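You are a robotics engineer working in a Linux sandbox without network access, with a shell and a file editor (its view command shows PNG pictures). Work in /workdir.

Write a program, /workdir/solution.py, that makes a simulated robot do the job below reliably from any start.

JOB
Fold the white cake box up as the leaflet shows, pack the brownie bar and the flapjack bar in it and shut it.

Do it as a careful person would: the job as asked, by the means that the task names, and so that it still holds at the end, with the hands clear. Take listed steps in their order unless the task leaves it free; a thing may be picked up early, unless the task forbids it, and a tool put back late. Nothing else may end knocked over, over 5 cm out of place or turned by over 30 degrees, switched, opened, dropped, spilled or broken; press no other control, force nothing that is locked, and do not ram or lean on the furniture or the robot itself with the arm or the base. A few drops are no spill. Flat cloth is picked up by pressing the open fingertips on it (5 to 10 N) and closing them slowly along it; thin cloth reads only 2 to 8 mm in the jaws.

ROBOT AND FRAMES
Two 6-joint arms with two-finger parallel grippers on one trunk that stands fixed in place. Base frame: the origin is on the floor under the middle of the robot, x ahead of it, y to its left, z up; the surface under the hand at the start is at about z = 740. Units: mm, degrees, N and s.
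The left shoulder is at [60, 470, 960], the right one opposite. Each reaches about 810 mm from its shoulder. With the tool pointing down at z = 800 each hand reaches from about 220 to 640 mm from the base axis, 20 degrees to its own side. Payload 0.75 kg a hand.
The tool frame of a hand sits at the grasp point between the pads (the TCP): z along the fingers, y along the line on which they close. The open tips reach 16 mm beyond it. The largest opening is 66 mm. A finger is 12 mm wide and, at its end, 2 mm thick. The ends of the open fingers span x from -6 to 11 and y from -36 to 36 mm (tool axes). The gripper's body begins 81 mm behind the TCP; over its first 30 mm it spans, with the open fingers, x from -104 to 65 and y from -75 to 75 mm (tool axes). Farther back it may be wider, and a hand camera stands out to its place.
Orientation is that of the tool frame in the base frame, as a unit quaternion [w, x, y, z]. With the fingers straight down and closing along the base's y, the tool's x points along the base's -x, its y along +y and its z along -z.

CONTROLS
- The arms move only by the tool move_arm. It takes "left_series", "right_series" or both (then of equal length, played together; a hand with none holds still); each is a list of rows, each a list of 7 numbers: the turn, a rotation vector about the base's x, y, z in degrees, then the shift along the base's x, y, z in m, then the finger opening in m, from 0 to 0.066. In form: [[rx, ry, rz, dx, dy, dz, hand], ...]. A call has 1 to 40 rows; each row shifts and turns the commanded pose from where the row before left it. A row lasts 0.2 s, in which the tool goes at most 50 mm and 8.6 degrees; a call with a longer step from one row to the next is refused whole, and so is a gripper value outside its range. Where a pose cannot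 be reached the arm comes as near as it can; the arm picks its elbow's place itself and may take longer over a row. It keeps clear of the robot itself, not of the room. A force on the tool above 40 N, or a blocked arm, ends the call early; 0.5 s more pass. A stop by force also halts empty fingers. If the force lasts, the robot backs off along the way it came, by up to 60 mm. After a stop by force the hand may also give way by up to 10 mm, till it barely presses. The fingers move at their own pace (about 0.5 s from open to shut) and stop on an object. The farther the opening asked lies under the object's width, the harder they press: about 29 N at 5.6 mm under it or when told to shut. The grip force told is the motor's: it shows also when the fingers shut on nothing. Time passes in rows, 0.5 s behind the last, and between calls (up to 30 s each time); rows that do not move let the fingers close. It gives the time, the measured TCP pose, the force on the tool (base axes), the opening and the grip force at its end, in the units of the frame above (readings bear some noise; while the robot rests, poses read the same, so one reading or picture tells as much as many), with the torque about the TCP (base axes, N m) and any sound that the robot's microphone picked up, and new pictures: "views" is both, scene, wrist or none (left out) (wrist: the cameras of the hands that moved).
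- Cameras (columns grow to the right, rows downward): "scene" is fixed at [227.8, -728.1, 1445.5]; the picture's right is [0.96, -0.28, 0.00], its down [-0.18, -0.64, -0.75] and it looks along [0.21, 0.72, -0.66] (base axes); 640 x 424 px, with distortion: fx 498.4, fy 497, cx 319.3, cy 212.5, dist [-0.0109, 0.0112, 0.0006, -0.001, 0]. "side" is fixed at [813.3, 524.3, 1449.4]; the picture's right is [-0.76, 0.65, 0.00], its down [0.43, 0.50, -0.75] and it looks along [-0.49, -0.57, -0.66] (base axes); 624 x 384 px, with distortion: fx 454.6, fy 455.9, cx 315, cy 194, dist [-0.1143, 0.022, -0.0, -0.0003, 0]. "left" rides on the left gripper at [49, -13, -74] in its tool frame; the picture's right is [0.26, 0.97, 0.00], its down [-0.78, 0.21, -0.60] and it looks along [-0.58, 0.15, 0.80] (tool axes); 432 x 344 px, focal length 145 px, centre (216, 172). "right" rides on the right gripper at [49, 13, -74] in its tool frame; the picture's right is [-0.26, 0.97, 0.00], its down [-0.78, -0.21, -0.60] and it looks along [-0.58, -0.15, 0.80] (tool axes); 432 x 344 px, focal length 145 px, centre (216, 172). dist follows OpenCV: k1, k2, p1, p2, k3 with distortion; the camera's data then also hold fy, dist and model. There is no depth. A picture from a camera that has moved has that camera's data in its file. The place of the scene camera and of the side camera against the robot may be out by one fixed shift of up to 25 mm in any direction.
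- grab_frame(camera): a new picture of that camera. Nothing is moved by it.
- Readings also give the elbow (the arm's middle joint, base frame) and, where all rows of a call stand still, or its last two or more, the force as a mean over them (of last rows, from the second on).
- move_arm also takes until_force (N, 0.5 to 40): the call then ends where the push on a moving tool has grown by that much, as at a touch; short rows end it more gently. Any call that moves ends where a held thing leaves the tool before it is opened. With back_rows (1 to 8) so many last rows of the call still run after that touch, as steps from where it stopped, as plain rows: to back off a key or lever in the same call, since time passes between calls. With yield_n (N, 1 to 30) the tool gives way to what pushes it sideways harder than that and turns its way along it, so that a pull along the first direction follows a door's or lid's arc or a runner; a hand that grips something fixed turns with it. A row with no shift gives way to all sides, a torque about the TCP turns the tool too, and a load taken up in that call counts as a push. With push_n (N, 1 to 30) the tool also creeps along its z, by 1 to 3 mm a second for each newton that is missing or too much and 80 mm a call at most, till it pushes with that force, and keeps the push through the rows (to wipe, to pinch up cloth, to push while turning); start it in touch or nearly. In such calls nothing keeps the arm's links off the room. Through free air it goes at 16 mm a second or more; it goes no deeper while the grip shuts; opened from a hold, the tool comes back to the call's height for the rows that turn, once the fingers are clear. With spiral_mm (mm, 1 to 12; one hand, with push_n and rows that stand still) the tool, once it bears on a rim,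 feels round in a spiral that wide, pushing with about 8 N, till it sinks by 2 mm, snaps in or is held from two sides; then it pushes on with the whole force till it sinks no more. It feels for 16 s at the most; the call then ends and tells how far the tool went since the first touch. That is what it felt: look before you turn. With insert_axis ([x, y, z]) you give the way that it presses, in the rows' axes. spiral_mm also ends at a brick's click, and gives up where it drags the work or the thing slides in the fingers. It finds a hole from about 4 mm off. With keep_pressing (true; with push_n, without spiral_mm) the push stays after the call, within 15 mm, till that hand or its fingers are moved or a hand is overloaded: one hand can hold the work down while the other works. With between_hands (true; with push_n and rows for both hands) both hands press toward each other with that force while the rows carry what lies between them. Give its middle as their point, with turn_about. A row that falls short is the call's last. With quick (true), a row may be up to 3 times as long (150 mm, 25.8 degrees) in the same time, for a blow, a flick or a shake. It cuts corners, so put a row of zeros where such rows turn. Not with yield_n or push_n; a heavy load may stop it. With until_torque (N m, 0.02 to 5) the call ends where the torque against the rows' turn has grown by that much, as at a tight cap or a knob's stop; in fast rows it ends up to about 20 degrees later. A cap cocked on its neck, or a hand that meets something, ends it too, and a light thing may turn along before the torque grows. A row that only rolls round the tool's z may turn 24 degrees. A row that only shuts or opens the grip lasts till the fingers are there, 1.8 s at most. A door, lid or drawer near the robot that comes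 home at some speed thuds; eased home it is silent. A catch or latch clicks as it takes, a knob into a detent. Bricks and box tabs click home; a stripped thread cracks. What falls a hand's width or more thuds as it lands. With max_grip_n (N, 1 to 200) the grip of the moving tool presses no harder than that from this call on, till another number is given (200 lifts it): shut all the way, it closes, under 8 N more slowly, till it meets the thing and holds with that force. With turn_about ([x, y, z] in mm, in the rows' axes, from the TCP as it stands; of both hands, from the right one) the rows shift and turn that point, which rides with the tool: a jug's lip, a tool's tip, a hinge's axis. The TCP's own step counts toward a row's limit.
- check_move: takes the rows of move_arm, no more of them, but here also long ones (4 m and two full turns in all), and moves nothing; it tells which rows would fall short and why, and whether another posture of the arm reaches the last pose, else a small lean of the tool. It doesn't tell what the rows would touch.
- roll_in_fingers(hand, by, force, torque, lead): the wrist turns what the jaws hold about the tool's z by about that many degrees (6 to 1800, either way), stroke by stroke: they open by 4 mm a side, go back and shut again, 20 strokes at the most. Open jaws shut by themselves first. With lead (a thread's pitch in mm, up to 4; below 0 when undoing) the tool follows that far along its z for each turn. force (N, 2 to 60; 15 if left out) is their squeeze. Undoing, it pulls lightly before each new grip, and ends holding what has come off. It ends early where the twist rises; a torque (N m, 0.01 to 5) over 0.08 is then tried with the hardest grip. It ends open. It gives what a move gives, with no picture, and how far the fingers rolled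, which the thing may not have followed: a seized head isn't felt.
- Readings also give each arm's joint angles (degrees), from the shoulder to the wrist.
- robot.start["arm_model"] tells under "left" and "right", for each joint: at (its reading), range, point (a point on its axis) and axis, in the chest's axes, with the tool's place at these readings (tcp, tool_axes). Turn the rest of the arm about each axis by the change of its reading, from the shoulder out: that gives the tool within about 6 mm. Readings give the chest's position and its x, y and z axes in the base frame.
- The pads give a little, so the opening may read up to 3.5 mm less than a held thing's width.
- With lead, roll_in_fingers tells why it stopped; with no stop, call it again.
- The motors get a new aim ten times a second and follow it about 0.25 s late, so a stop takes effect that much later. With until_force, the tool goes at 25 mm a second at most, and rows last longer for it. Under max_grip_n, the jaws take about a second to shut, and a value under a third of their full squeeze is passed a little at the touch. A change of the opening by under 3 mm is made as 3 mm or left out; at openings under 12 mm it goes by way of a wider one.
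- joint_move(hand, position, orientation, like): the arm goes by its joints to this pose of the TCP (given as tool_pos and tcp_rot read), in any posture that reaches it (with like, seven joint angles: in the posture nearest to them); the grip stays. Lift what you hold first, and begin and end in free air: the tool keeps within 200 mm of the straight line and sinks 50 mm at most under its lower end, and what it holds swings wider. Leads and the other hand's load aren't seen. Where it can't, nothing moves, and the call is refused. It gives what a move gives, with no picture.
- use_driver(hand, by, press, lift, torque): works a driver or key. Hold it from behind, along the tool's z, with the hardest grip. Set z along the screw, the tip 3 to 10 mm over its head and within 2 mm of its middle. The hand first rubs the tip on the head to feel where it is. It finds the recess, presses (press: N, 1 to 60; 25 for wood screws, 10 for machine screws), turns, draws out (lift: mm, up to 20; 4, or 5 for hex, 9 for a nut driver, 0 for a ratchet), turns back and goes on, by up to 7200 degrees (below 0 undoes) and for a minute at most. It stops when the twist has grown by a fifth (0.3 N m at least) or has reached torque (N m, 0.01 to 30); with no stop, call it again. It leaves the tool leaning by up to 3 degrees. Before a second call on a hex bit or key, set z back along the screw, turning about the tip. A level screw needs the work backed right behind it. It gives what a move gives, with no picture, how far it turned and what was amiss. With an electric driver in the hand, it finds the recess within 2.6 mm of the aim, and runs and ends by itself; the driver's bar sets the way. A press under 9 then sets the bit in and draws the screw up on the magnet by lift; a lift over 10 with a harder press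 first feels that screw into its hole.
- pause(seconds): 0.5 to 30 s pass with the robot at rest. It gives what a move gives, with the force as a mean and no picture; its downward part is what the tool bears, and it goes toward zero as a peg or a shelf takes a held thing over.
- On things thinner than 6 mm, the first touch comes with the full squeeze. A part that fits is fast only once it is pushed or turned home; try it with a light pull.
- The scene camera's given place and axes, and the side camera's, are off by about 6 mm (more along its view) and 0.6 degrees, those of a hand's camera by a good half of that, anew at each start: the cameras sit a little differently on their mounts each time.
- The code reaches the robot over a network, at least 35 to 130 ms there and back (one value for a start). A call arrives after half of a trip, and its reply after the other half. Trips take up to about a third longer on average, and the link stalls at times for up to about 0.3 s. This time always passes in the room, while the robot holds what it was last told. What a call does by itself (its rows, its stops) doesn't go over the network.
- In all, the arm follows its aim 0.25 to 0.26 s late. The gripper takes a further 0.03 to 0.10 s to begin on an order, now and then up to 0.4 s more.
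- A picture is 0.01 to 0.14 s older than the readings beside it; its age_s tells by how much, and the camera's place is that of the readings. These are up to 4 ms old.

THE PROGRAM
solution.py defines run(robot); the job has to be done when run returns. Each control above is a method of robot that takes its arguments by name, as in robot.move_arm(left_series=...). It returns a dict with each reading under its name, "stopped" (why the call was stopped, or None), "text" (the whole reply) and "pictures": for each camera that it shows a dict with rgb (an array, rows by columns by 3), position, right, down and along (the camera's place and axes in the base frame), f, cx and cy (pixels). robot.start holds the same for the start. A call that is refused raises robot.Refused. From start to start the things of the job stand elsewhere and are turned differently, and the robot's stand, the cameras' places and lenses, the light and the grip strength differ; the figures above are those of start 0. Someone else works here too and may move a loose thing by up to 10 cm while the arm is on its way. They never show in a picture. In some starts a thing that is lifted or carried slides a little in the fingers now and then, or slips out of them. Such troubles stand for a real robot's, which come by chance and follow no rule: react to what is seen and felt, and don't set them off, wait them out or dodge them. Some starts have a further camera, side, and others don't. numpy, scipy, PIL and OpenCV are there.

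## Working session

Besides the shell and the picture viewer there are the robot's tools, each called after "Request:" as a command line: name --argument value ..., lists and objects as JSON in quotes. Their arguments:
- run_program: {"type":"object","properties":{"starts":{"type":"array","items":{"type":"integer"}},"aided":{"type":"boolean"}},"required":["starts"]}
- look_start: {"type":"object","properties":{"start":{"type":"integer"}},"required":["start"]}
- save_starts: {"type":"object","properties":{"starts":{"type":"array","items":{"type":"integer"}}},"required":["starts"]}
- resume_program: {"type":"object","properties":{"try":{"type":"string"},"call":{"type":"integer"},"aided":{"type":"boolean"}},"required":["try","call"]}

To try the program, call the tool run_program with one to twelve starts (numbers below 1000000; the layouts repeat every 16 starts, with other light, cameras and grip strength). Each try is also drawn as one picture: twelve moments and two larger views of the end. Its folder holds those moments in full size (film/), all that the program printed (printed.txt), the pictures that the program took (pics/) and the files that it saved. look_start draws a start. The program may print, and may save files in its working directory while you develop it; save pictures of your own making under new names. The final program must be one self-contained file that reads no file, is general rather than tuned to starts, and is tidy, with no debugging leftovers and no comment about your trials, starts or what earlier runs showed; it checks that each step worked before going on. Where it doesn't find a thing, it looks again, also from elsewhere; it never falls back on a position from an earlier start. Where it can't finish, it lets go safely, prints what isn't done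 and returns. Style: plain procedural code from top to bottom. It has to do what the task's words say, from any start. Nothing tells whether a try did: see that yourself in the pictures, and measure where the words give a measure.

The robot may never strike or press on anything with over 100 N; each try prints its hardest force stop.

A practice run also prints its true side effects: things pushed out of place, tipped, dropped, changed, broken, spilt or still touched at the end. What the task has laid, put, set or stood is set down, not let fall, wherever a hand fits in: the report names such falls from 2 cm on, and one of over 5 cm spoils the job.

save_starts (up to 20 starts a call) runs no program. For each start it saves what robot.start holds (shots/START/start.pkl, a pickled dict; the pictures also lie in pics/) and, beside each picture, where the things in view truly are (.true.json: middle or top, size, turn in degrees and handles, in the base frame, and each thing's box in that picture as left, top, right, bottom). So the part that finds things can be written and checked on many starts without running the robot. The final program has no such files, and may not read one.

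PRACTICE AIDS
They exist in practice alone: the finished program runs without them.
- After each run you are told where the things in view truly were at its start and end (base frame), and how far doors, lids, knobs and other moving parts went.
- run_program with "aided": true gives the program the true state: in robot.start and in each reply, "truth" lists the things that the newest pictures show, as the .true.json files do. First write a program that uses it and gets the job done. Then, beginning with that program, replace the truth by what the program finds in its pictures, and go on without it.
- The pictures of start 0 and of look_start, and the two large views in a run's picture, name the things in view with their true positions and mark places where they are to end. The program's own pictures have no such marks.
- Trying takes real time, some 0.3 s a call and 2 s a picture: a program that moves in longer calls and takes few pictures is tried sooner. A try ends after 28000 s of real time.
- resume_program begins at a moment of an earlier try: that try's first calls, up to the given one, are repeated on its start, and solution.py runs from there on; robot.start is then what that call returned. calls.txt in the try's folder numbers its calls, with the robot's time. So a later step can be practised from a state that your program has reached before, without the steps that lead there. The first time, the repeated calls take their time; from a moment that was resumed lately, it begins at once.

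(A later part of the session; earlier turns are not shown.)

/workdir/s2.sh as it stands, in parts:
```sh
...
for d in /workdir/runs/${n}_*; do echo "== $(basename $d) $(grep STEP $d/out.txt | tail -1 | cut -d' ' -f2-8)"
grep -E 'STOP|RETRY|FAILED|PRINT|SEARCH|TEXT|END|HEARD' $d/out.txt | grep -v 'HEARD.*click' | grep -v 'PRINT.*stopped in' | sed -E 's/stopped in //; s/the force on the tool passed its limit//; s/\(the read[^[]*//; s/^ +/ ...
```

```bash
cd /workdir; cat runs/133_start159/out.txt | sed -E 's/stopped in //; s/; the commanded.*//' | grep -v " grip " | tail -n +13 | cut -c1-170
```

```text
  STOP 302 roll_front:1218>brush:258 row 2 (left hand): the held thing left the tool
#302 brush:258 L x39 [88 18][68 19] w20 g2 F[-5 5 1] R[3 -25  6] F[0 0 2] 90/34/127/90/90 d -3 -4 -1 
#303 brush:260 L x40 [88 18][68 19] w20 g2 F[1 -1 -1] R[3 -25  6] F[3 3 0] 90/34/127/90/90 d -3 -4 -1 
#304 brush:258 L x42 [88 24][70 24] w18 g3 F[2 -2 -5] R[3 -25  7] F[3 2 -1] 90/32/131/90/90 d -2 -4 -1 tilt1
#305 pw:1235>grip:279 L x44 [86 24][74 25] w12 g16 F[2 -1 -5] R[4 -25  7] F[4 1 1] 91/44/128/90/90 d -1 -4 -2 tilt1
#306 pw:1236 L x45 [85 24][74 25] w11 g14 F[17 -17 -8] R[4 -25  7] F[3 0 1] 91/48/126/90/90 d 0 -5 -2 tilt1
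#307 pw:1243>bear:271 L x45 [84 25][74 25] w10 g13 F[15 -15 -8] R[4 -26  7] F[11 10 1] 90/51/124/90/90 d 0 -6 -2 tilt1
#308 pw:1244>grip:279 L x45 [84 25][74 25] w10 g12 F[14 -15 -8] R[4 -26  7] F[10 9 1] 90/52/123/90/90 d 0 -6 -2 tilt1
#309 pw:1245 L x37 [87 3][79 3] w9 g13 F[-5 4 14] R[3 -27  6] F[4 4 0] 90/60/120/90/90 d -2 -5 -1 
#310 pw:1246>bear:271 L x37 [87 4][78 4] w9 g13 F[7 -7 -10] R[3 -27  6] F[4 2 3] 90/60/120/90/90 d -2 -5 -1 
#311 st:1261>let_go:747>bear:271 L x38 [86 6][77 6] w9 g14 F[14 -15 -8] R[3 -28  7] F[-2 -2 -6] 90/60/120/90/90 d -2 -6 -1 tilt1
#312 st:1261>let_go:748 L x38 [86 8][77 8] w9 g13 F[13 -14 -6] R[7 -59 97] F[11 10 -5] 90/60/120/90/90 d -1 -6 -1 tilt1
#313 st:1264>travel:336 L x39 [85 10][76 10] w9 g13 F[9 -10 -6] R[-121  -7 114] F[3 13 -5] 90/60/120/90/90 d -1 -6 -1 tilt1
#314 st:1265>press:1256 L x39 [85 10][76 11] w9 g13 F[9 -9 -6] R[-62 78 72] F[-6 -18  2] 90/60/120/90/90 d 0 -6 -1 tilt1
#319 st:1265>press:1258 L x40 [86 12][77 12] w9 g13 F[7 -7 -4] R[-64 81 60] F[3 14 26] 90/61/118/90/90 d 0 -6 -1 tilt4
#320 st:1265>press:1259>press_hard:1018>bear:271 L x40 [86 12][77 12] w9 g13 F[6 -6 -6] R[-64 80 60] F[4 13 24] 90/66/114/90/90 d 1 -6 -1 tilt4
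#321 st:1265>press:1259>press_hard:1019>bear:271 L x40 [86 12][77 12] w9 g14 F[6 -5 -5] R[-64 81 59] F[5 11 29] 90/69/111/90/90 d 1 -6 -1 tilt4
#322 st:1266>grip:279 L x40 [91 13][71 13] w20 g0 F[-4 4 -5] R[-63 80 59] F[6 12 27] 90/69/109/90/90 d 0 -6 -1 tilt3
#323 st:1267 L x42 [87 96][67 96] w20 g0 F[1 0 -7] R[-62 79 59] F[7 11 27] 90/69/109/90/90 d 0 -6 -1 tilt2
#324 st:1268 L x40 [79 80][79 80] w0 g17 F[0 0 3] R[-62 79 59] F[7 10 27] 90/69/109/90/90 d 0 -7 -1 tilt1
#325 st:1269>press:1256 L x41 [79 70][79 70] w0 g17 F[-4 5 3] R[-62 79 59] F[7 9 26] 90/69/109/90/90 d 0 -7 -1 tilt1
#326 st:1269>press:1258 L x40 [79 58][79 58] w0 g16 F[13 -16 30] R[-61 78 58] F[7 9 26] 90/70/109/90/90 d 0 -7 -1 
#327 st:1269>press:1259>press_hard:1018>bear:271 L x40 [79 58][79 58] w0 g17 F[15 -18 28] R[-61 78 58] F[7 8 26] 90/70/108/90/90 d 0 -7 -1 
#328 st:1269>press:1259>press_hard:1019>bear:271 L x40 [79 58][79 58] w0 g16 F[14 -17 25] R[-61 78 58] F[6 9 27] 90/70/108/90/90 d -1 -7 -1 
#330 st:1272>let_go:747>bear:271 L x39 [79 58][79 58] w0 g17 F[-1 2 -2] R[-62 78 58] F[5 6 30] 90/70/108/90/90 d -1 -7 -1 
#331 st:1272>let_go:748 L x36 [71 152][71 152] w0 g16 F[14 -17 -1] R[-62 78 58] F[6 6 28] 90/70/108/90/90 d -1 -7 -1 
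#332 st:1272>let_go:747>bear:271 L x36 [71 152][71 152] w0 g16 F[11 -14 -2] R[-63 81 60] F[-1 -8 1] 89/50/79/90/90 d -1 -7 -1 
#333 st:1272>let_go:748 L x36 [71 153][71 153] w0 g17 F[11 -13 -2] R[-98 65 134] F[5 18 -6] 52/41/75/88/89 d -1 -7 -1 
#334 st:1273 L x36 [71 153][71 153] w0 g16 F[10 -12 -2] R[-123  -9 109] F[3 15 -5] 52/41/75/88/89 d -1 -7 -1 
  #338 located [393.  -25.8  -1.7] dbox [-4.  -3.2 -0.3] bare 0.002 FW 52/52 WT 55/41 IW 90/75 | RS=91 LS=92 RFE=88 LFE=89 RBE=86 LBE=85 FW=52 WT=41 IW=75
  RETRY roll_front 1
  #341 located [393.2 -25.9  -1.6] dbox [-4.2 -3.1 -0.4] bare 0.004 FW 55/52 WT 56/41 IW 90/75 | 
  #345 located [392.3 -24.4  -1.7] dbox [-3.3 -4.6 -0.3] bare 0.002 | 
#351 travel:336 L x44 [163 34][135 94] w66 g0 F[-7 4 6] R[0 -24  6] F[9 10 19] 52/40/75/88/89 d -2 -3 0 
#352 brush:258 L x40 [108 32][83 90] w63 g0 F[-9 7 5] R[0 -24  6] F[7 9 20] 58/40/75/88/89 d -2 -4 0 
#353 brush:258 L x41 [88 38][65 91] w57 g0 F[-10  9  6] R[0 -24  6] F[8 9 20] 90/40/75/90/90 d -2 -4 0 
#354 brush:258 L x41 [87 41][55 74] w46 g2 F[2 3 -8] R[0 -25  6] F[6 8 22] 90/40/75/90/90 d -2 -4 0 
#355 brush:258 L x41 [87 38][46 58] w46 g1 F[-12 13  5] R[0 -25  6] F[6 7 21] 90/40/75/90/90 d -2 -5 0 
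#356 brush:258 L x40 [90 30][44 38] w46 g1 F[-12 14  4] R[0 -25  6] F[6 7 21] 86/42/80/90/90 d -2 -5 0 
#357 brush:258 L x39 [90 26][49 31] w41 g1 F[-13 17  4] R[0 -25  6] F[5 6 21] 84/46/88/89/89 d -2 -5 0 
#358 brush:258 L x39 [89 24][54 28] w36 g1 F[-13 15  4] R[0 -25  6] F[5 6 21] 85/48/93/89/90 d -2 -5 0 
#359 brush:258 L x39 [88 22][62 25] w26 g2 F[-14 14  4] R[0 -25  6] F[4 5 22] 88/52/101/90/90 d -2 -5 0 
#360 brush:258 L x39 [87 19][67 20] w20 g1 F[-12 15  4] R[0 -25  6] F[5 6 21] 89/55/108/90/90 d -2 -5 0 
#361 brush:258 L x38 [87 13][73 13] w14 g1 F[11 -12  0] R[0 -25  6] F[5 5 22] 90/57/116/90/90 d -2 -5 0 
#362 pw:1235>grip:279 L x39 [86 13][77 13] w8 g21 F[9 -9 0] R[0 -26  6] F[5 5 22] 90/60/120/90/90 d -2 -5 -1 
#363 pw:1236 L x39 [86 13][77 13] w8 g21 F[16 -16 -3] R[0 -26  6] F[4 5 22] 90/60/120/90/90 d -2 -6 -1 
#364 pw:1243>bear:271 L x39 [85 13][77 13] w8 g20 F[13 -13 -4] R[0 -26  6] F[7 5 12] 90/60/120/90/90 d -2 -6 -1 
#365 pw:1244>grip:279 L x39 [86 13][77 13] w9 g13 F[1 0 -5] R[0 -26  6] F[7 6 10] 90/60/120/90/90 d -2 -6 -1 
#366 pw:1245 L x35 [87 2][78 2] w9 g12 F[-8 10 27] R[-1 -26  6] F[5 7 10] 90/61/118/90/90 d -3 -5 0 
#367 pw:1246>bear:271 L x35 [87 2][78 2] w9 g12 F[-2 4 -4] R[-1 -26  6] F[5 4 12] 90/61/118/90/90 d -3 -5 0 
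#368 st:1261>let_go:747>bear:271 L x35 [87 2][78 2] w9 g12 F[-2 3 -3] R[-1 -26  6] F[-2 -2 2] 90/61/118/90/90 d -3 -5 0 
#369 st:1261>let_go:748 L x34 [86 3][77 3] w9 g12 F[-1 3 -2] R[-2 -59 85] F[11 10 -7] 90/61/118/90/90 d -3 -6 0 
#370 st:1264>travel:336 L x34 [85 4][76 4] w9 g12 F[1 0 -1] R[-116  -8 114] F[3 14 -5] 90/61/118/90/90 d -3 -7 0 
#371 st:1265>press:1256 L x34 [85 4][76 4] w9 g12 F[0 -1 -2] R[-60 79 70] F[-4 -16  2] 90/61/118/90/90 d -3 -7 0 
#373 st:1265>press:1258 L x34 [85 4][76 4] w9 g12 F[2 0 -3] R[-61 76 59] F[2 9 26] 90/68/112/90/90 d -3 -7 0 tilt1
#374 st:1265>press:1259>press_hard:1018>bear:271 L x34 [85 4][76 4] w9 g11 F[0 1 -3] R[-61 76 58] F[7 19 21] 90/69/111/90/90 d -3 -7 0 tilt1
#375 st:1265>press:1259>press_hard:1019>bear:271 L x34 [84 4][76 4] w9 g11 F[-1 0 -2] R[-61 76 58] F[6 18 25] 90/70/110/90/90 d -3 -7 0 tilt1
  HEARD 376 click, click roll_front:1223>seat_tabs:1266>grip:279
#376 st:1266>grip:279 L x34 [90 4][70 4] w20 g0 F[0 0 -1] R[-61 74 56] F[7 17 22] 91/87/93/90/90 d -4 -7 0 
#377 st:1267 L x34 [91 82][71 82] w20 g0 F[-1 0 -7] R[-61 73 55] F[7 15 23] 91/93/87/90/90 d -4 -8 0 
#378 st:1268 L x38 [76 80][76 80] w0 g16 F[4 -5 3] R[-61 73 55] F[6 12 24] 91/94/86/90/90 d -4 -8 0 
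#379 st:1269>press:1256 L x39 [78 69][78 69] w0 g17 F[3 -2 4] R[-61 73 55] F[6 12 25] 90/94/86/90/90 d -4 -8 0 
#380 st:1269>press:1258 L x40 [79 55][79 55] w0 g16 F[13 -17 28] R[-61 73 55] F[6 12 24] 91/94/86/90/90 d -4 -8 0 
#381 st:1269>press:1259>press_hard:1018>bear:271 L x40 [79 55][79 55] w0 g17 F[-11 15 21] R[-61 73 55] F[5 10 25] 90/94/86/90/90 d -4 -8 0 
  STOP 382 roll_front:1223>seat_tabs:1269>press:1259>press_hard:1019>bear:271 row 4 (left hand): the force on the tool passed its limit at 40 N (the readings are  [-12.  
#382 st:1269>press:1259>press_hard:1019>bear:271 L x41 [80 56][80 56] w0 g0 F[-12 15 -1] R[-62 73 55] F[0 -1 2] 90/93/86/90/90 d -4 -8 0 
  PRINT Cut short: row 4 (left hand): the force on the tool passed its limit at 40 N (the readings are from after the 
  SEARCH [392.3 -24.4  -1.7] -> [392.3 -32.4  -1.7]
  #396 located [390.7 -26.7  -1.4] dbox [-2.7 -5.3 -0.6] bare 0.000 | RBE=85 FW=90 WT=93 IW=86
  #407 located [393.9  -7.8  -1.7] dbox [-2.9 -4.2 -0.3] bare 0.000 | 
  RETRY roll_front 2
  #410 located [394.2  -8.5  -1.7] dbox [-3.2 -3.5 -0.3] bare 0.000 FW 85/90 WT 84/93 IW 89/86 | 
  #414 located [393.3  -8.6  -1.6] dbox [-2.3 -3.4 -0.4] bare 0.000 | 
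#420 travel:336 L x44 [158 36][131 96] w66 g0 F[-8 4 6] R[2 -23  6] F[7 8 21] 90/93/86/90/90 d -1 -1 0 
#421 brush:258 L x40 [107 34][82 92] w63 g0 F[-9 5 6] R[2 -23  6] F[8 7 20] 90/93/86/90/90 d -1 -1 0 
#422 brush:258 L x43 [89 40][66 92] w57 g0 F[-9 10 6] R[2 -23  6] F[5 7 21] 90/93/86/90/90 d -1 -1 0 
#423 brush:258 L x43 [88 41][56 73] w45 g0 F[0 4 -6] R[2 -24  6] F[5 7 22] 90/93/86/90/90 d -1 -2 0 
#424 brush:258 L x42 [89 38][48 58] w45 g1 F[-11 12  4] R[2 -24  6] F[6 6 22] 90/93/86/90/90 d -1 -2 0 
#425 brush:258 L x41 [89 31][45 39] w45 g0 F[-14 13  2] R[2 -24  6] F[5 6 22] 90/93/86/90/90 d -1 -2 0 
#426 brush:258 L x41 [93 27][51 32] w42 g0 F[-14 13  3] R[2 -24  6] F[5 6 22] 90/93/86/90/90 d -1 -2 0 
#427 brush:258 L x42 [91 25][56 28] w35 g0 F[-13 14  2] R[2 -24  6] F[4 6 21] 90/93/86/90/90 d -1 -2 0 
#428 brush:258 L x42 [90 23][62 25] w28 g0 F[-14 14  2] R[2 -24  6] F[4 6 22] 90/93/87/90/90 d -1 -2 0 
#429 brush:258 L x42 [90 19][70 20] w20 g0 F[-10 10  2] R[2 -24  6] F[3 6 21] 90/92/87/90/90 d -1 -2 0 
#430 brush:258 L x45 [88 18][79 18] w9 g7 F[14 -12  1] R[2 -25  6] F[3 5 22] 90/92/88/90/90 d -1 -3 -1 
#431 pw:1235>grip:279 L x45 [88 18][79 18] w9 g21 F[13 -12  0] R[2 -25  6] F[4 4 22] 90/92/88/90/90 d -1 -3 -1 
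#432 pw:1236 L x45 [88 17][79 18] w9 g21 F[15 -14 -4] R[2 -25  6] F[3 5 22] 90/92/88/90/90 d -1 -3 -1 
#433 pw:1243>bear:271 L x45 [88 18][79 18] w9 g22 F[13 -11 -5] R[2 -25  6] F[10 8 12] 90/92/88/90/90 d -1 -3 -1 
#434 pw:1244>grip:279 L x45 [88 18][79 18] w9 g13 F[10 -10 -5] R[2 -25  6] F[8 9 10] 90/92/89/90/90 d -1 -3 -1 
#435 pw:1245 L x41 [88 2][79 2] w9 g12 F[-8 10 18] R[2 -25  6] F[7 9 10] 90/92/89/90/90 d -1 -3 0 
#436 pw:1246>bear:271 L x41 [88 2][79 2] w9 g12 F[-6 6 1] R[2 -25  6] F[6 6 11] 90/92/89/90/90 d -1 -3 0 
#437 st:1261>let_go:747>bear:271 L x41 [88 3][79 3] w9 g11 F[-6 6 0] R[2 -25  6] F[-5 -6 2] 90/92/89/90/90 d -1 -3 0 
#438 st:1261>let_go:748 L x42 [87 3][79 3] w9 g11 F[-5 5 0] R[2 -63 82] F[10 10 -7] 90/92/89/90/90 d 0 -3 0 
#439 st:1264>travel:336 L x43 [87 5][78 5] w9 g11 F[-2 -1 1] R[-118  -8 114] F[4 14 -5] 90/92/89/90/90 d 2 -4 0 tilt1
#440 st:1265>press:1256 L x44 [87 6][78 6] w9 g11 F[0 0 0] R[-61 84 72] F[-5 -19  3] 90/92/89/90/90 d 2 -4 0 tilt1
#444 st:1265>press:1258 L x44 [87 6][78 6] w9 g11 F[0 0 -1] R[-63 78 56] F[0 1 21] 90/92/89/90/90 d 3 -4 0 tilt2
#445 st:1265>press:1259>press_hard:1018>bear:271 L x44 [87 6][78 6] w9 g11 F[0 0 0] R[-63 77 56] F[1 2 20] 90/92/89/90/90 d 3 -4 0 tilt2
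#446 st:1265>press:1259>press_hard:1019>bear:271 L x44 [87 6][78 6] w9 g11 F[0 0 0] R[-62 77 56] F[4 13 25] 90/92/89/90/90 d 3 -4 0 tilt2
#447 st:1266>grip:279 L x44 [93 4][73 5] w20 g0 F[12 -12 -3] R[-62 76 55] F[6 13 24] 90/94/86/90/90 d 2 -5 1 
#448 st:1267 L x42 [94 83][74 83] w20 g0 F[0 0 -8] R[-62 76 55] F[5 11 24] 90/94/86/90/90 d 2 -5 1 
#449 st:1268 L x42 [79 85][79 85] w0 g16 F[5 -6 4] R[-62 76 55] F[5 10 24] 90/94/86/90/90 d 2 -5 1 
#450 st:1269>press:1256 L x43 [78 72][78 72] w0 g16 F[21 -22 -2] R[-62 76 55] F[4 10 24] 90/94/86/90/90 d 2 -5 1 
#453 st:1269>press:1258 L x39 [81 55][81 55] w0 g16 F[9 -10 20] R[-62 76 55] F[5 8 24] 90/94/86/90/90 d 2 -5 1 
#454 st:1269>press:1259>press_hard:1018>bear:271 L x39 [81 55][81 55] w0 g17 F[-7 8 16] R[-62 76 55] F[4 9 24] 90/94/86/90/90 d 2 -5 1 
#455 st:1269>press:1259>press_hard:1019>bear:271 L x39 [81 55][81 55] w0 g16 F[18 -18 26] R[-62 76 55] F[5 8 23] 90/94/86/90/90 d 2 -5 1 
#457 st:1272>let_go:747>bear:271 L x38 [82 56][82 56] w0 g17 F[15 -16  1] R[-62 76 55] F[4 4 24] 90/94/86/90/90 d 2 -5 1 
#458 st:1272>let_go:748 L x38 [71 146][71 146] w0 g16 F[-16 20 -3] R[-62 76 55] F[3 5 24] 90/94/86/90/90 d 2 -5 1 
#459 st:1272>let_go:747>bear:271 L x38 [70 147][70 147] w0 g16 F[-14 18 -2] R[-63 77 56] F[-2 -9 -2] 90/93/86/90/90 d 2 -5 1 
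#460 st:1272>let_go:748 L x38 [70 147][70 147] w0 g16 F[-12 14 -1] R[-98 63 133] F[4 18 -6] 90/93/86/90/90 d 2 -5 1 
#461 st:1273 L x38 [70 147][70 147] w0 g17 F[-10 12 -1] R[-119 -11 109] F[4 16 -5] 90/93/86/90/90 d 2 -5 1 
  #465 located [398.2 -11.1  -1. ] dbox [-3.2 -2.9 -0. ] bare 0.001 FW 85/90 WT 86/93 IW 90/86 | 
STEP 17 roll_front ok call 466 t=930 cpu=8 peak 37 l roll_front:1223>seat_tabs:1269>press:1258 | 
END RS=91 LS=91 RFE=90 LFE=90 RBE=85 LBE=85 FW=90 WT=93 IW=86 BW=0 LID=-0 RW=0 LW=0 LF=0 [ 42. 326.   9.] [132. 401.   9.]
```

```bash
cd /workdir; wc -l src/*; cat src/1core.py
```

```text
  336 src/1core.py
  367 src/2vis.py
  303 src/3bars.py
  470 src/4fold.py
   63 src/5run.py
 1539 total
"""Fold the white cake box, pack the brownie bar and the flapjack bar in it, and shut it."""

import contextlib
import itertools

import numpy as np
import cv2
from scipy.ndimage import map_coordinates
from scipy.spatial.transform import Rotation

# ---------------------------------------------------------------- geometry

HANDS = ("left", "right")
TABLE = 740.0
TIP = np.array([3.5, 0.0, 16.0])            # middle of the shut fingers' edge, tool frame
JOINTS = [0, 1, 3, 4, 5, 6]                 # the readings list a fixed joint too
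STIFFNESS = np.array([200.0, 260, 230, 70, 150, 70])    # N m per radian at each joint
state = {}


class Failed(Exception):
    """A step could not be carried through."""


class Slipped(Failed):
    """A move ended because something left the fingers."""


def unit(v):
    v = np.asarray(v, float)
    return v / np.linalg.norm(v)


def turn(rotvec):
    return cv2.Rodrigues(np.asarray(rotvec, float))[0]


def rotvec(R):
    return Rotation.from_matrix(R).as_rotvec()


def frame(z, y):
    """Tool axes with the fingers along z, closing as nearly along y as can be."""
    z = unit(z)
    y = unit(y - z * np.dot(y, z))
    return np.column_stack([np.cross(y, z), y, z])


def read_pose(reply, hand):
    w, x, y, z = reply[hand + "_tcp_rot"]
    return np.array(reply[hand + "_tool_pos"], float), Rotation.from_quat([x, y, z, w]).as_matrix()


# ---------------------------------------------------------------- arm model

def forward(arm, q):
    """TCP, tool axes, joint points and joint axes at the joint angles q."""
    R, t, points, axes = np.eye(3), np.zeros(3), np.empty((6, 3)), np.empty((6, 3))
    for i in range(6):
        points[i], axes[i] = R @ arm["point"][i] + t, R @ arm["axis"][i]
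        R = R @ turn(arm["axis"][i] * (q[i] - arm["at"][i]))
        t = points[i] - R @ arm["point"][i]
    return R @ arm["tcp"] + t, R @ arm["axes"], points, axes


def inverse(arm, p, R, q):
    """Joint angles near q for a pose, and the distance that is left."""
    q, (low, high) = q.copy(), arm["range"].T
    for _ in range(40):
        p0, R0, points, axes = forward(arm, q)
        error = np.concatenate([p - p0, 200 * cv2.Rodrigues(R @ R0.T)[0].ravel()])
        if np.abs(error).max() < 0.01:
            break
        J = np.vstack([np.cross(axes, p0 - points).T, 200 * axes.T])
        while True:     # joints at the end of their range are left out, one by one
            step = np.linalg.solve(J.T @ J + np.eye(6), J.T @ error)
            blocked = np.abs(step) * np.where(step < 0, q <= low, q >= high)
            if blocked.max() < 1e-9:
                break
            J[:, blocked.argmax()] = 0
        q = np.clip(q + step * min(1, 0.4 / (np.abs(step).max() + 1e-12)), low, high)
    return q, np.linalg.norm(error)


def gravity(arm, q):
    """Rough torque of the arm's own weight at each joint, N m."""
    p, R, points, axes = forward(arm, q)
    masses = ((1, 0.8, 0.3 * points[1] + 0.7 * points[2]), (2, 0.32, (points[2] + points[3]) / 2),
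              (3, 0.41, 0.3 * points[3] + 0.7 * points[4]), (4, 0.12, (points[4] + points[5]) / 2),
              (5, 0.6, p + R @ [-20, 0, -105]))
    torque = np.zeros(6)
    for last, mass, at in masses:
        lever = at - points[:last + 1]
        torque[:last + 1] += 0.00981 * mass * (axes[:last + 1, 1] * lever[:, 0] - axes[:last + 1, 0] * lever[:, 1])
    return torque


def true_pose(arm, q, cal=None):
    """Where the TCP really is at the joint readings q.  cal: joint zeros, tilt and shift of the foot, camera mount."""
    cal = arm["cal"] if cal is None else cal
    p, R = forward(arm, q + np.radians(cal[:6]))[:2]
    tilt, foot = turn(np.radians(cal[6:9])), arm["point"][1]
    return foot + tilt @ (p - foot) + cal[9:12], tilt @ R


def joints_for(arm, p, R, q):
    """Joint readings at which the TCP really has this pose."""
    cal = arm["cal"]
    tilt, foot, zero = turn(np.radians(cal[6:9])), arm["point"][1], np.radians(cal[:6])
    q, left = inverse(arm, foot + tilt.T @ (p - foot - cal[9:12]), tilt.T @ R, q + zero)
    return q - zero, left


def take_readings(reply):
    state["clicks"] += str(reply.get("heard")).count("click")
    for hand in HANDS:
        arm = state[hand]
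        if hand + "_tool_pos" in reply:
            q = np.radians(np.array(reply[hand + "_joint angles"])[JOINTS])
            p, R = read_pose(reply, hand)
            for _ in range(2):
                p0, R0, points, axes = forward(arm, q)
                J = np.vstack([np.cross(axes, p0 - points).T, 80 * axes.T])
                q = q + np.linalg.solve(J.T @ J + 1500 * np.eye(6), J.T @ np.r_[p - p0, 80 * rotvec(R @ R0.T)])
            arm["q"], arm["width"] = q, reply[hand + "_width"]
    return reply


def set_up(robot):
    state.clear()
    state.update(robot=robot, part=None, folds={}, tilts={}, clicks=0, attempt=0, firmness=1.0)
    start = robot.start
    chest = np.array([0, 0, round(start["chest position"][2])])
    for hand in HANDS:
        model = start["arm_model"][hand]
        state[hand] = {
            "at": np.radians(np.array(model["at"])[JOINTS]),
            "range": np.radians(np.array(model["range"])[JOINTS]),
            "point": np.array(model["point"])[JOINTS] + chest,
            "axis": np.array([unit(a) for a in np.array(model["axis"])[JOINTS]]),
            "tcp": np.array(model["tcp"]) + chest,
            "axes": Rotation.from_matrix(np.array(model["tool_axes"]).T).as_matrix(),
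            "cal": np.zeros(18),
            "lead": np.zeros((2, 6)),
            "push": np.zeros(3),
            "astray": False,
            "opening": float(start[hand + "_width"])}
        state[hand]["range"][2, 0] = 0.35       # the elbow is never quite stretched
    take_readings(start)
    for hand in HANDS:
        arm = state[hand]
        arm["aim"] = arm["q"] + dead_band(arm, arm["q"]).mean(0)
        arm["goal"] = true_pose(arm, arm["q"])


# ---------------------------------------------------------------- motion

def dead_band(arm, q):
    """How far the command has to lead each joint to move it down (row 0) and up (row 1)."""
    torque = gravity(arm, q)
    sag = -torque * [0, 0.21, 0.12, 0.5, 0.1, 0]
    friction = np.array([0.18, 0.45 + 0.1 * abs(torque[1]), 0.55, 0.2, 0.27, 0.25])
    return np.radians([sag - friction, sag + friction]) + arm["lead"]


def interpolate(hand, way, step, degrees):
    """Short steps from the hand's last goal through waypoints (position, axes, opening[, force of the fingertips])."""
    arm = state[hand]
    (p0, R0), w0, f0, poses = arm["goal"], arm["opening"], arm["push"], []
    for p, R, w, *force in way:
        p, R, w = p0 if p is None else np.asarray(p, float), R0 if R is None else R, w0 if w is None else w
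        f = np.asarray(force[0], float) if force else np.zeros(3)
        rv = rotvec(R @ R0.T)
        a, b = p0 + R0 @ TIP, p + R @ TIP
        n = int(max(np.linalg.norm(b - a) / step, np.degrees(np.linalg.norm(rv)) / degrees, np.linalg.norm(f - f0) / 8)) + 1
        for t in np.arange(1, n + 1) / n:
            Rt = turn(rv * t) @ R0
            poses.append((a + t * (b - a) - Rt @ TIP, Rt, w, f0 + t * (f - f0)))
        p0, R0, w0, f0 = p, R, w, f
    return poses


def force_lead(arm, q, force):
    """How far the command has to lead each joint for the fingertips to push with this force."""
    p, R, points, axes = forward(arm, q)
    return np.cross(axes, p + R @ TIP - points) @ force * state["firmness"] / 1000 / STIFFNESS


def rows_for(hand, poses):
    """move_arm rows that lead the joints through the poses, with their friction fed forward."""
    arm = state[hand]
    q, at, aim, rows = arm["q"], arm["q"].copy(), arm["aim"].copy(), []
    p0, R0 = forward(arm, aim)[:2]
    way, push = np.zeros(6), arm["push"]
    for p, R, w, force in poses:
        q, left = joints_for(arm, p, R, q)
        if left > 3 + 0.4 * max(0, (p + R @ TIP)[2] - TABLE - 20):
            raise Failed("the %s hand can't reach %s" % (hand, np.round(p)))
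        band = dead_band(arm, q) + force_lead(arm, q, force)
        moved = np.abs(q - at) > np.radians([0.04, 0.05, 0.08, 0.15, 0.1, 0.2])
        urged = np.where(moved, q - at, force_lead(arm, q, force - push))
        driven = np.abs(urged) > 0.0006
        way = np.where(driven, np.sign(urged), way)
        at, push = np.where(moved, q, at), force
        aim = np.where(driven, q + np.where(way > 0, band[1], band[0]), np.clip(aim, at + band[0], at + band[1]))
        p1, R1 = forward(arm, aim)[:2]
        rv = np.degrees(rotvec(R1 @ R0.T))
        n = int(max(np.linalg.norm(p1 - p0) / 48, np.linalg.norm(rv) / 8.4)) + 1
        rows += [[*(rv / n).tolist(), *((p1 - p0) / n / 1000).tolist(), min(66.0, max(0.0, float(w))) / 1000]] * n
        p0, R0 = p1, R1
    return rows, {"aim": aim, "wanted": q, "way": way, "goal": poses[-1][:2], "opening": poses[-1][2],
                  "push": poses[-1][3]}


def send(series, **options):
    """Play rows.  A stop leaves both arms' commands where the arms are; what follows it presses less firmly."""
    reply = take_readings(state["robot"].move_arm(**{hand + "_series": rows for hand, rows in series.items()}, **options))
    if reply["stopped"] or "out of reach" in reply["text"]:
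        for arm in (state[hand] for hand in HANDS):
            arm.update(aim=arm["q"].copy(), goal=true_pose(arm, arm["q"]), push=np.zeros(3), astray=True,
                       lead=arm["lead"] - arm["lead"].mean(0))
        why = reply["stopped"] or "a row was out of reach"
        if "left the tool" in why:
            raise Slipped(why)
        state["firmness"] = max(0.5, state["firmness"] - 0.15)
        raise Failed(why)
    return reply


def move(left=None, right=None, step=25.0, degrees=6.0, free=True, views=None, **options):
    """Move the hands through their waypoints; in free air the friction estimate learns from the result."""
    series, plans = {}, {}
    for hand, way in (("left", left), ("right", right)):
        if way is not None:
            way = [way] if isinstance(way, tuple) else way
            series[hand], plans[hand] = rows_for(hand, interpolate(hand, way, step, degrees))
    count = max(len(rows) for rows in series.values()) + 1
    for rows in series.values():
        rows += [[0.0] * 6 + [rows[-1][6]]] * (count - len(rows))
    for first in range(0, count, 40):
        if views and first + 40 >= count:
            options["views"] = views
        reply = send({hand: rows[first:first + 40] for hand, rows in series.items()}, **options)
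    for hand, plan in plans.items():
        arm = state[hand]
        arm.update(plan)
        if free and arm["astray"]:
            arm["aim"], arm["astray"] = arm["aim"] + arm["q"] - plan["wanted"], False
        elif free:
            miss = np.clip(plan["wanted"] - arm["q"], -0.03, 0.03)
            arm["lead"] += miss * np.where(plan["way"] == [[-1], [1]], 0.8, 0.4) * (plan["way"] != 0)
    return reply


def brush(hand, way, **options):
    """Move along the card, and go on if the call ends because the jaws have nipped it in passing and lost it again."""
    try:
        move(**{hand: way}, free=False, **options)
    except Slipped:
        move(**{hand: way[-1]}, free=False, **options)


def bear(hand, force):
    """Let the fingertips, where they now touch, push with this force; returns the force read, friction included."""
    arm = state[hand]
    lead = force_lead(arm, arm["q"], force)
    band = dead_band(arm, arm["q"])
    aim = arm["q"] + lead + band.mean(0) + np.clip(lead / 0.003, -1, 1) * (band[1] - band[0]) / 2
    (p0, R0), (p1, R1) = forward(arm, arm["aim"])[:2], forward(arm, aim)[:2]
    row = [*(np.degrees(rotvec(R1 @ R0.T)) / 4).tolist(), *((p1 - p0) / 4000).tolist(), float(arm["opening"]) / 1000]
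    reply = send({hand: [row] * 4})
    arm["aim"], arm["goal"], arm["push"] = aim, true_pose(arm, arm["q"]), np.asarray(force, float)
    return np.linalg.norm(reply[hand + "_wrist_force"])


def grip(hand, opening, force=200):
    """Set the opening and the limit of the squeeze; returns the width reached."""
    state[hand]["opening"] = opening
    return send({hand: [[0.0] * 6 + [opening / 1000]] * 2}, max_grip_n=force)[hand + "_width"]


def dwell(seconds=7.0):
    """Wait; a crease that is kept bent meanwhile sets."""
    take_readings(state["robot"].pause(seconds=seconds))


def tip_of(hand):
    p, R = true_pose(state[hand], state[hand]["q"])
    return p + R @ TIP


def miss_of(hand):
    p, R = state[hand]["goal"]
    return tip_of(hand) - (p + R @ TIP)


def settle(*hands, within=1.2, tries=4):
    """Repeat the last goal till the fingertips are on it."""
    for _ in range(tries):
        off = [hand for hand in hands if np.linalg.norm(miss_of(hand)) > within]
        if not off:
            break
        move(**{hand: (None, None, None) for hand in off})


def posture(hand, pose):
    """Joint angles for a pose with the wrist bent the usual way, or None if it is out of reach."""
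    arm = state[hand]
    for roll in (0.0, 2.0, -2.0):
        q, left = joints_for(arm, *pose[:2], np.array([0.9, 0.4, 1.3, 0.0, 1.0, roll]))
        if left < 0.5 and q[4] > 0.15 and abs(q[3]) < 2.4 and abs(q[5]) < 2.95:
            return q
    return None


def swing(hand, pose, start=None):
    """Waypoints that take the arm to a pose by its joints."""
    arm = state[hand]
    q0 = joints_for(arm, *(start or arm["goal"])[:2], arm["q"])[0]
    q1 = posture(hand, pose)
    if q1 is None:
        raise Failed("the %s hand can't reach %s" % (hand, np.round(pose[0])))
    count = int(np.abs(q1 - q0).max() / 0.1) + 1
    return [(*true_pose(arm, q0 + (q1 - q0) * (i + 1) / count), pose[2]) for i in range(count)]


def raised(pose, height):
    """The pose with its fingertips at least this high over the table."""
    p, R = pose[:2]
    return p + [0, 0, max(0.0, TABLE + height - (p + R @ TIP)[2])], R, pose[2] if len(pose) > 2 else None


def travel(hand, pose, height=110.0, **options):
    """Go up to a safe height, across, and down to the pose."""
    up = raised(state[hand]["goal"], height)
    return move(**{hand: [up] + swing(hand, raised(pose, height), up) + [pose]}, step=35, degrees=8, **options)
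```

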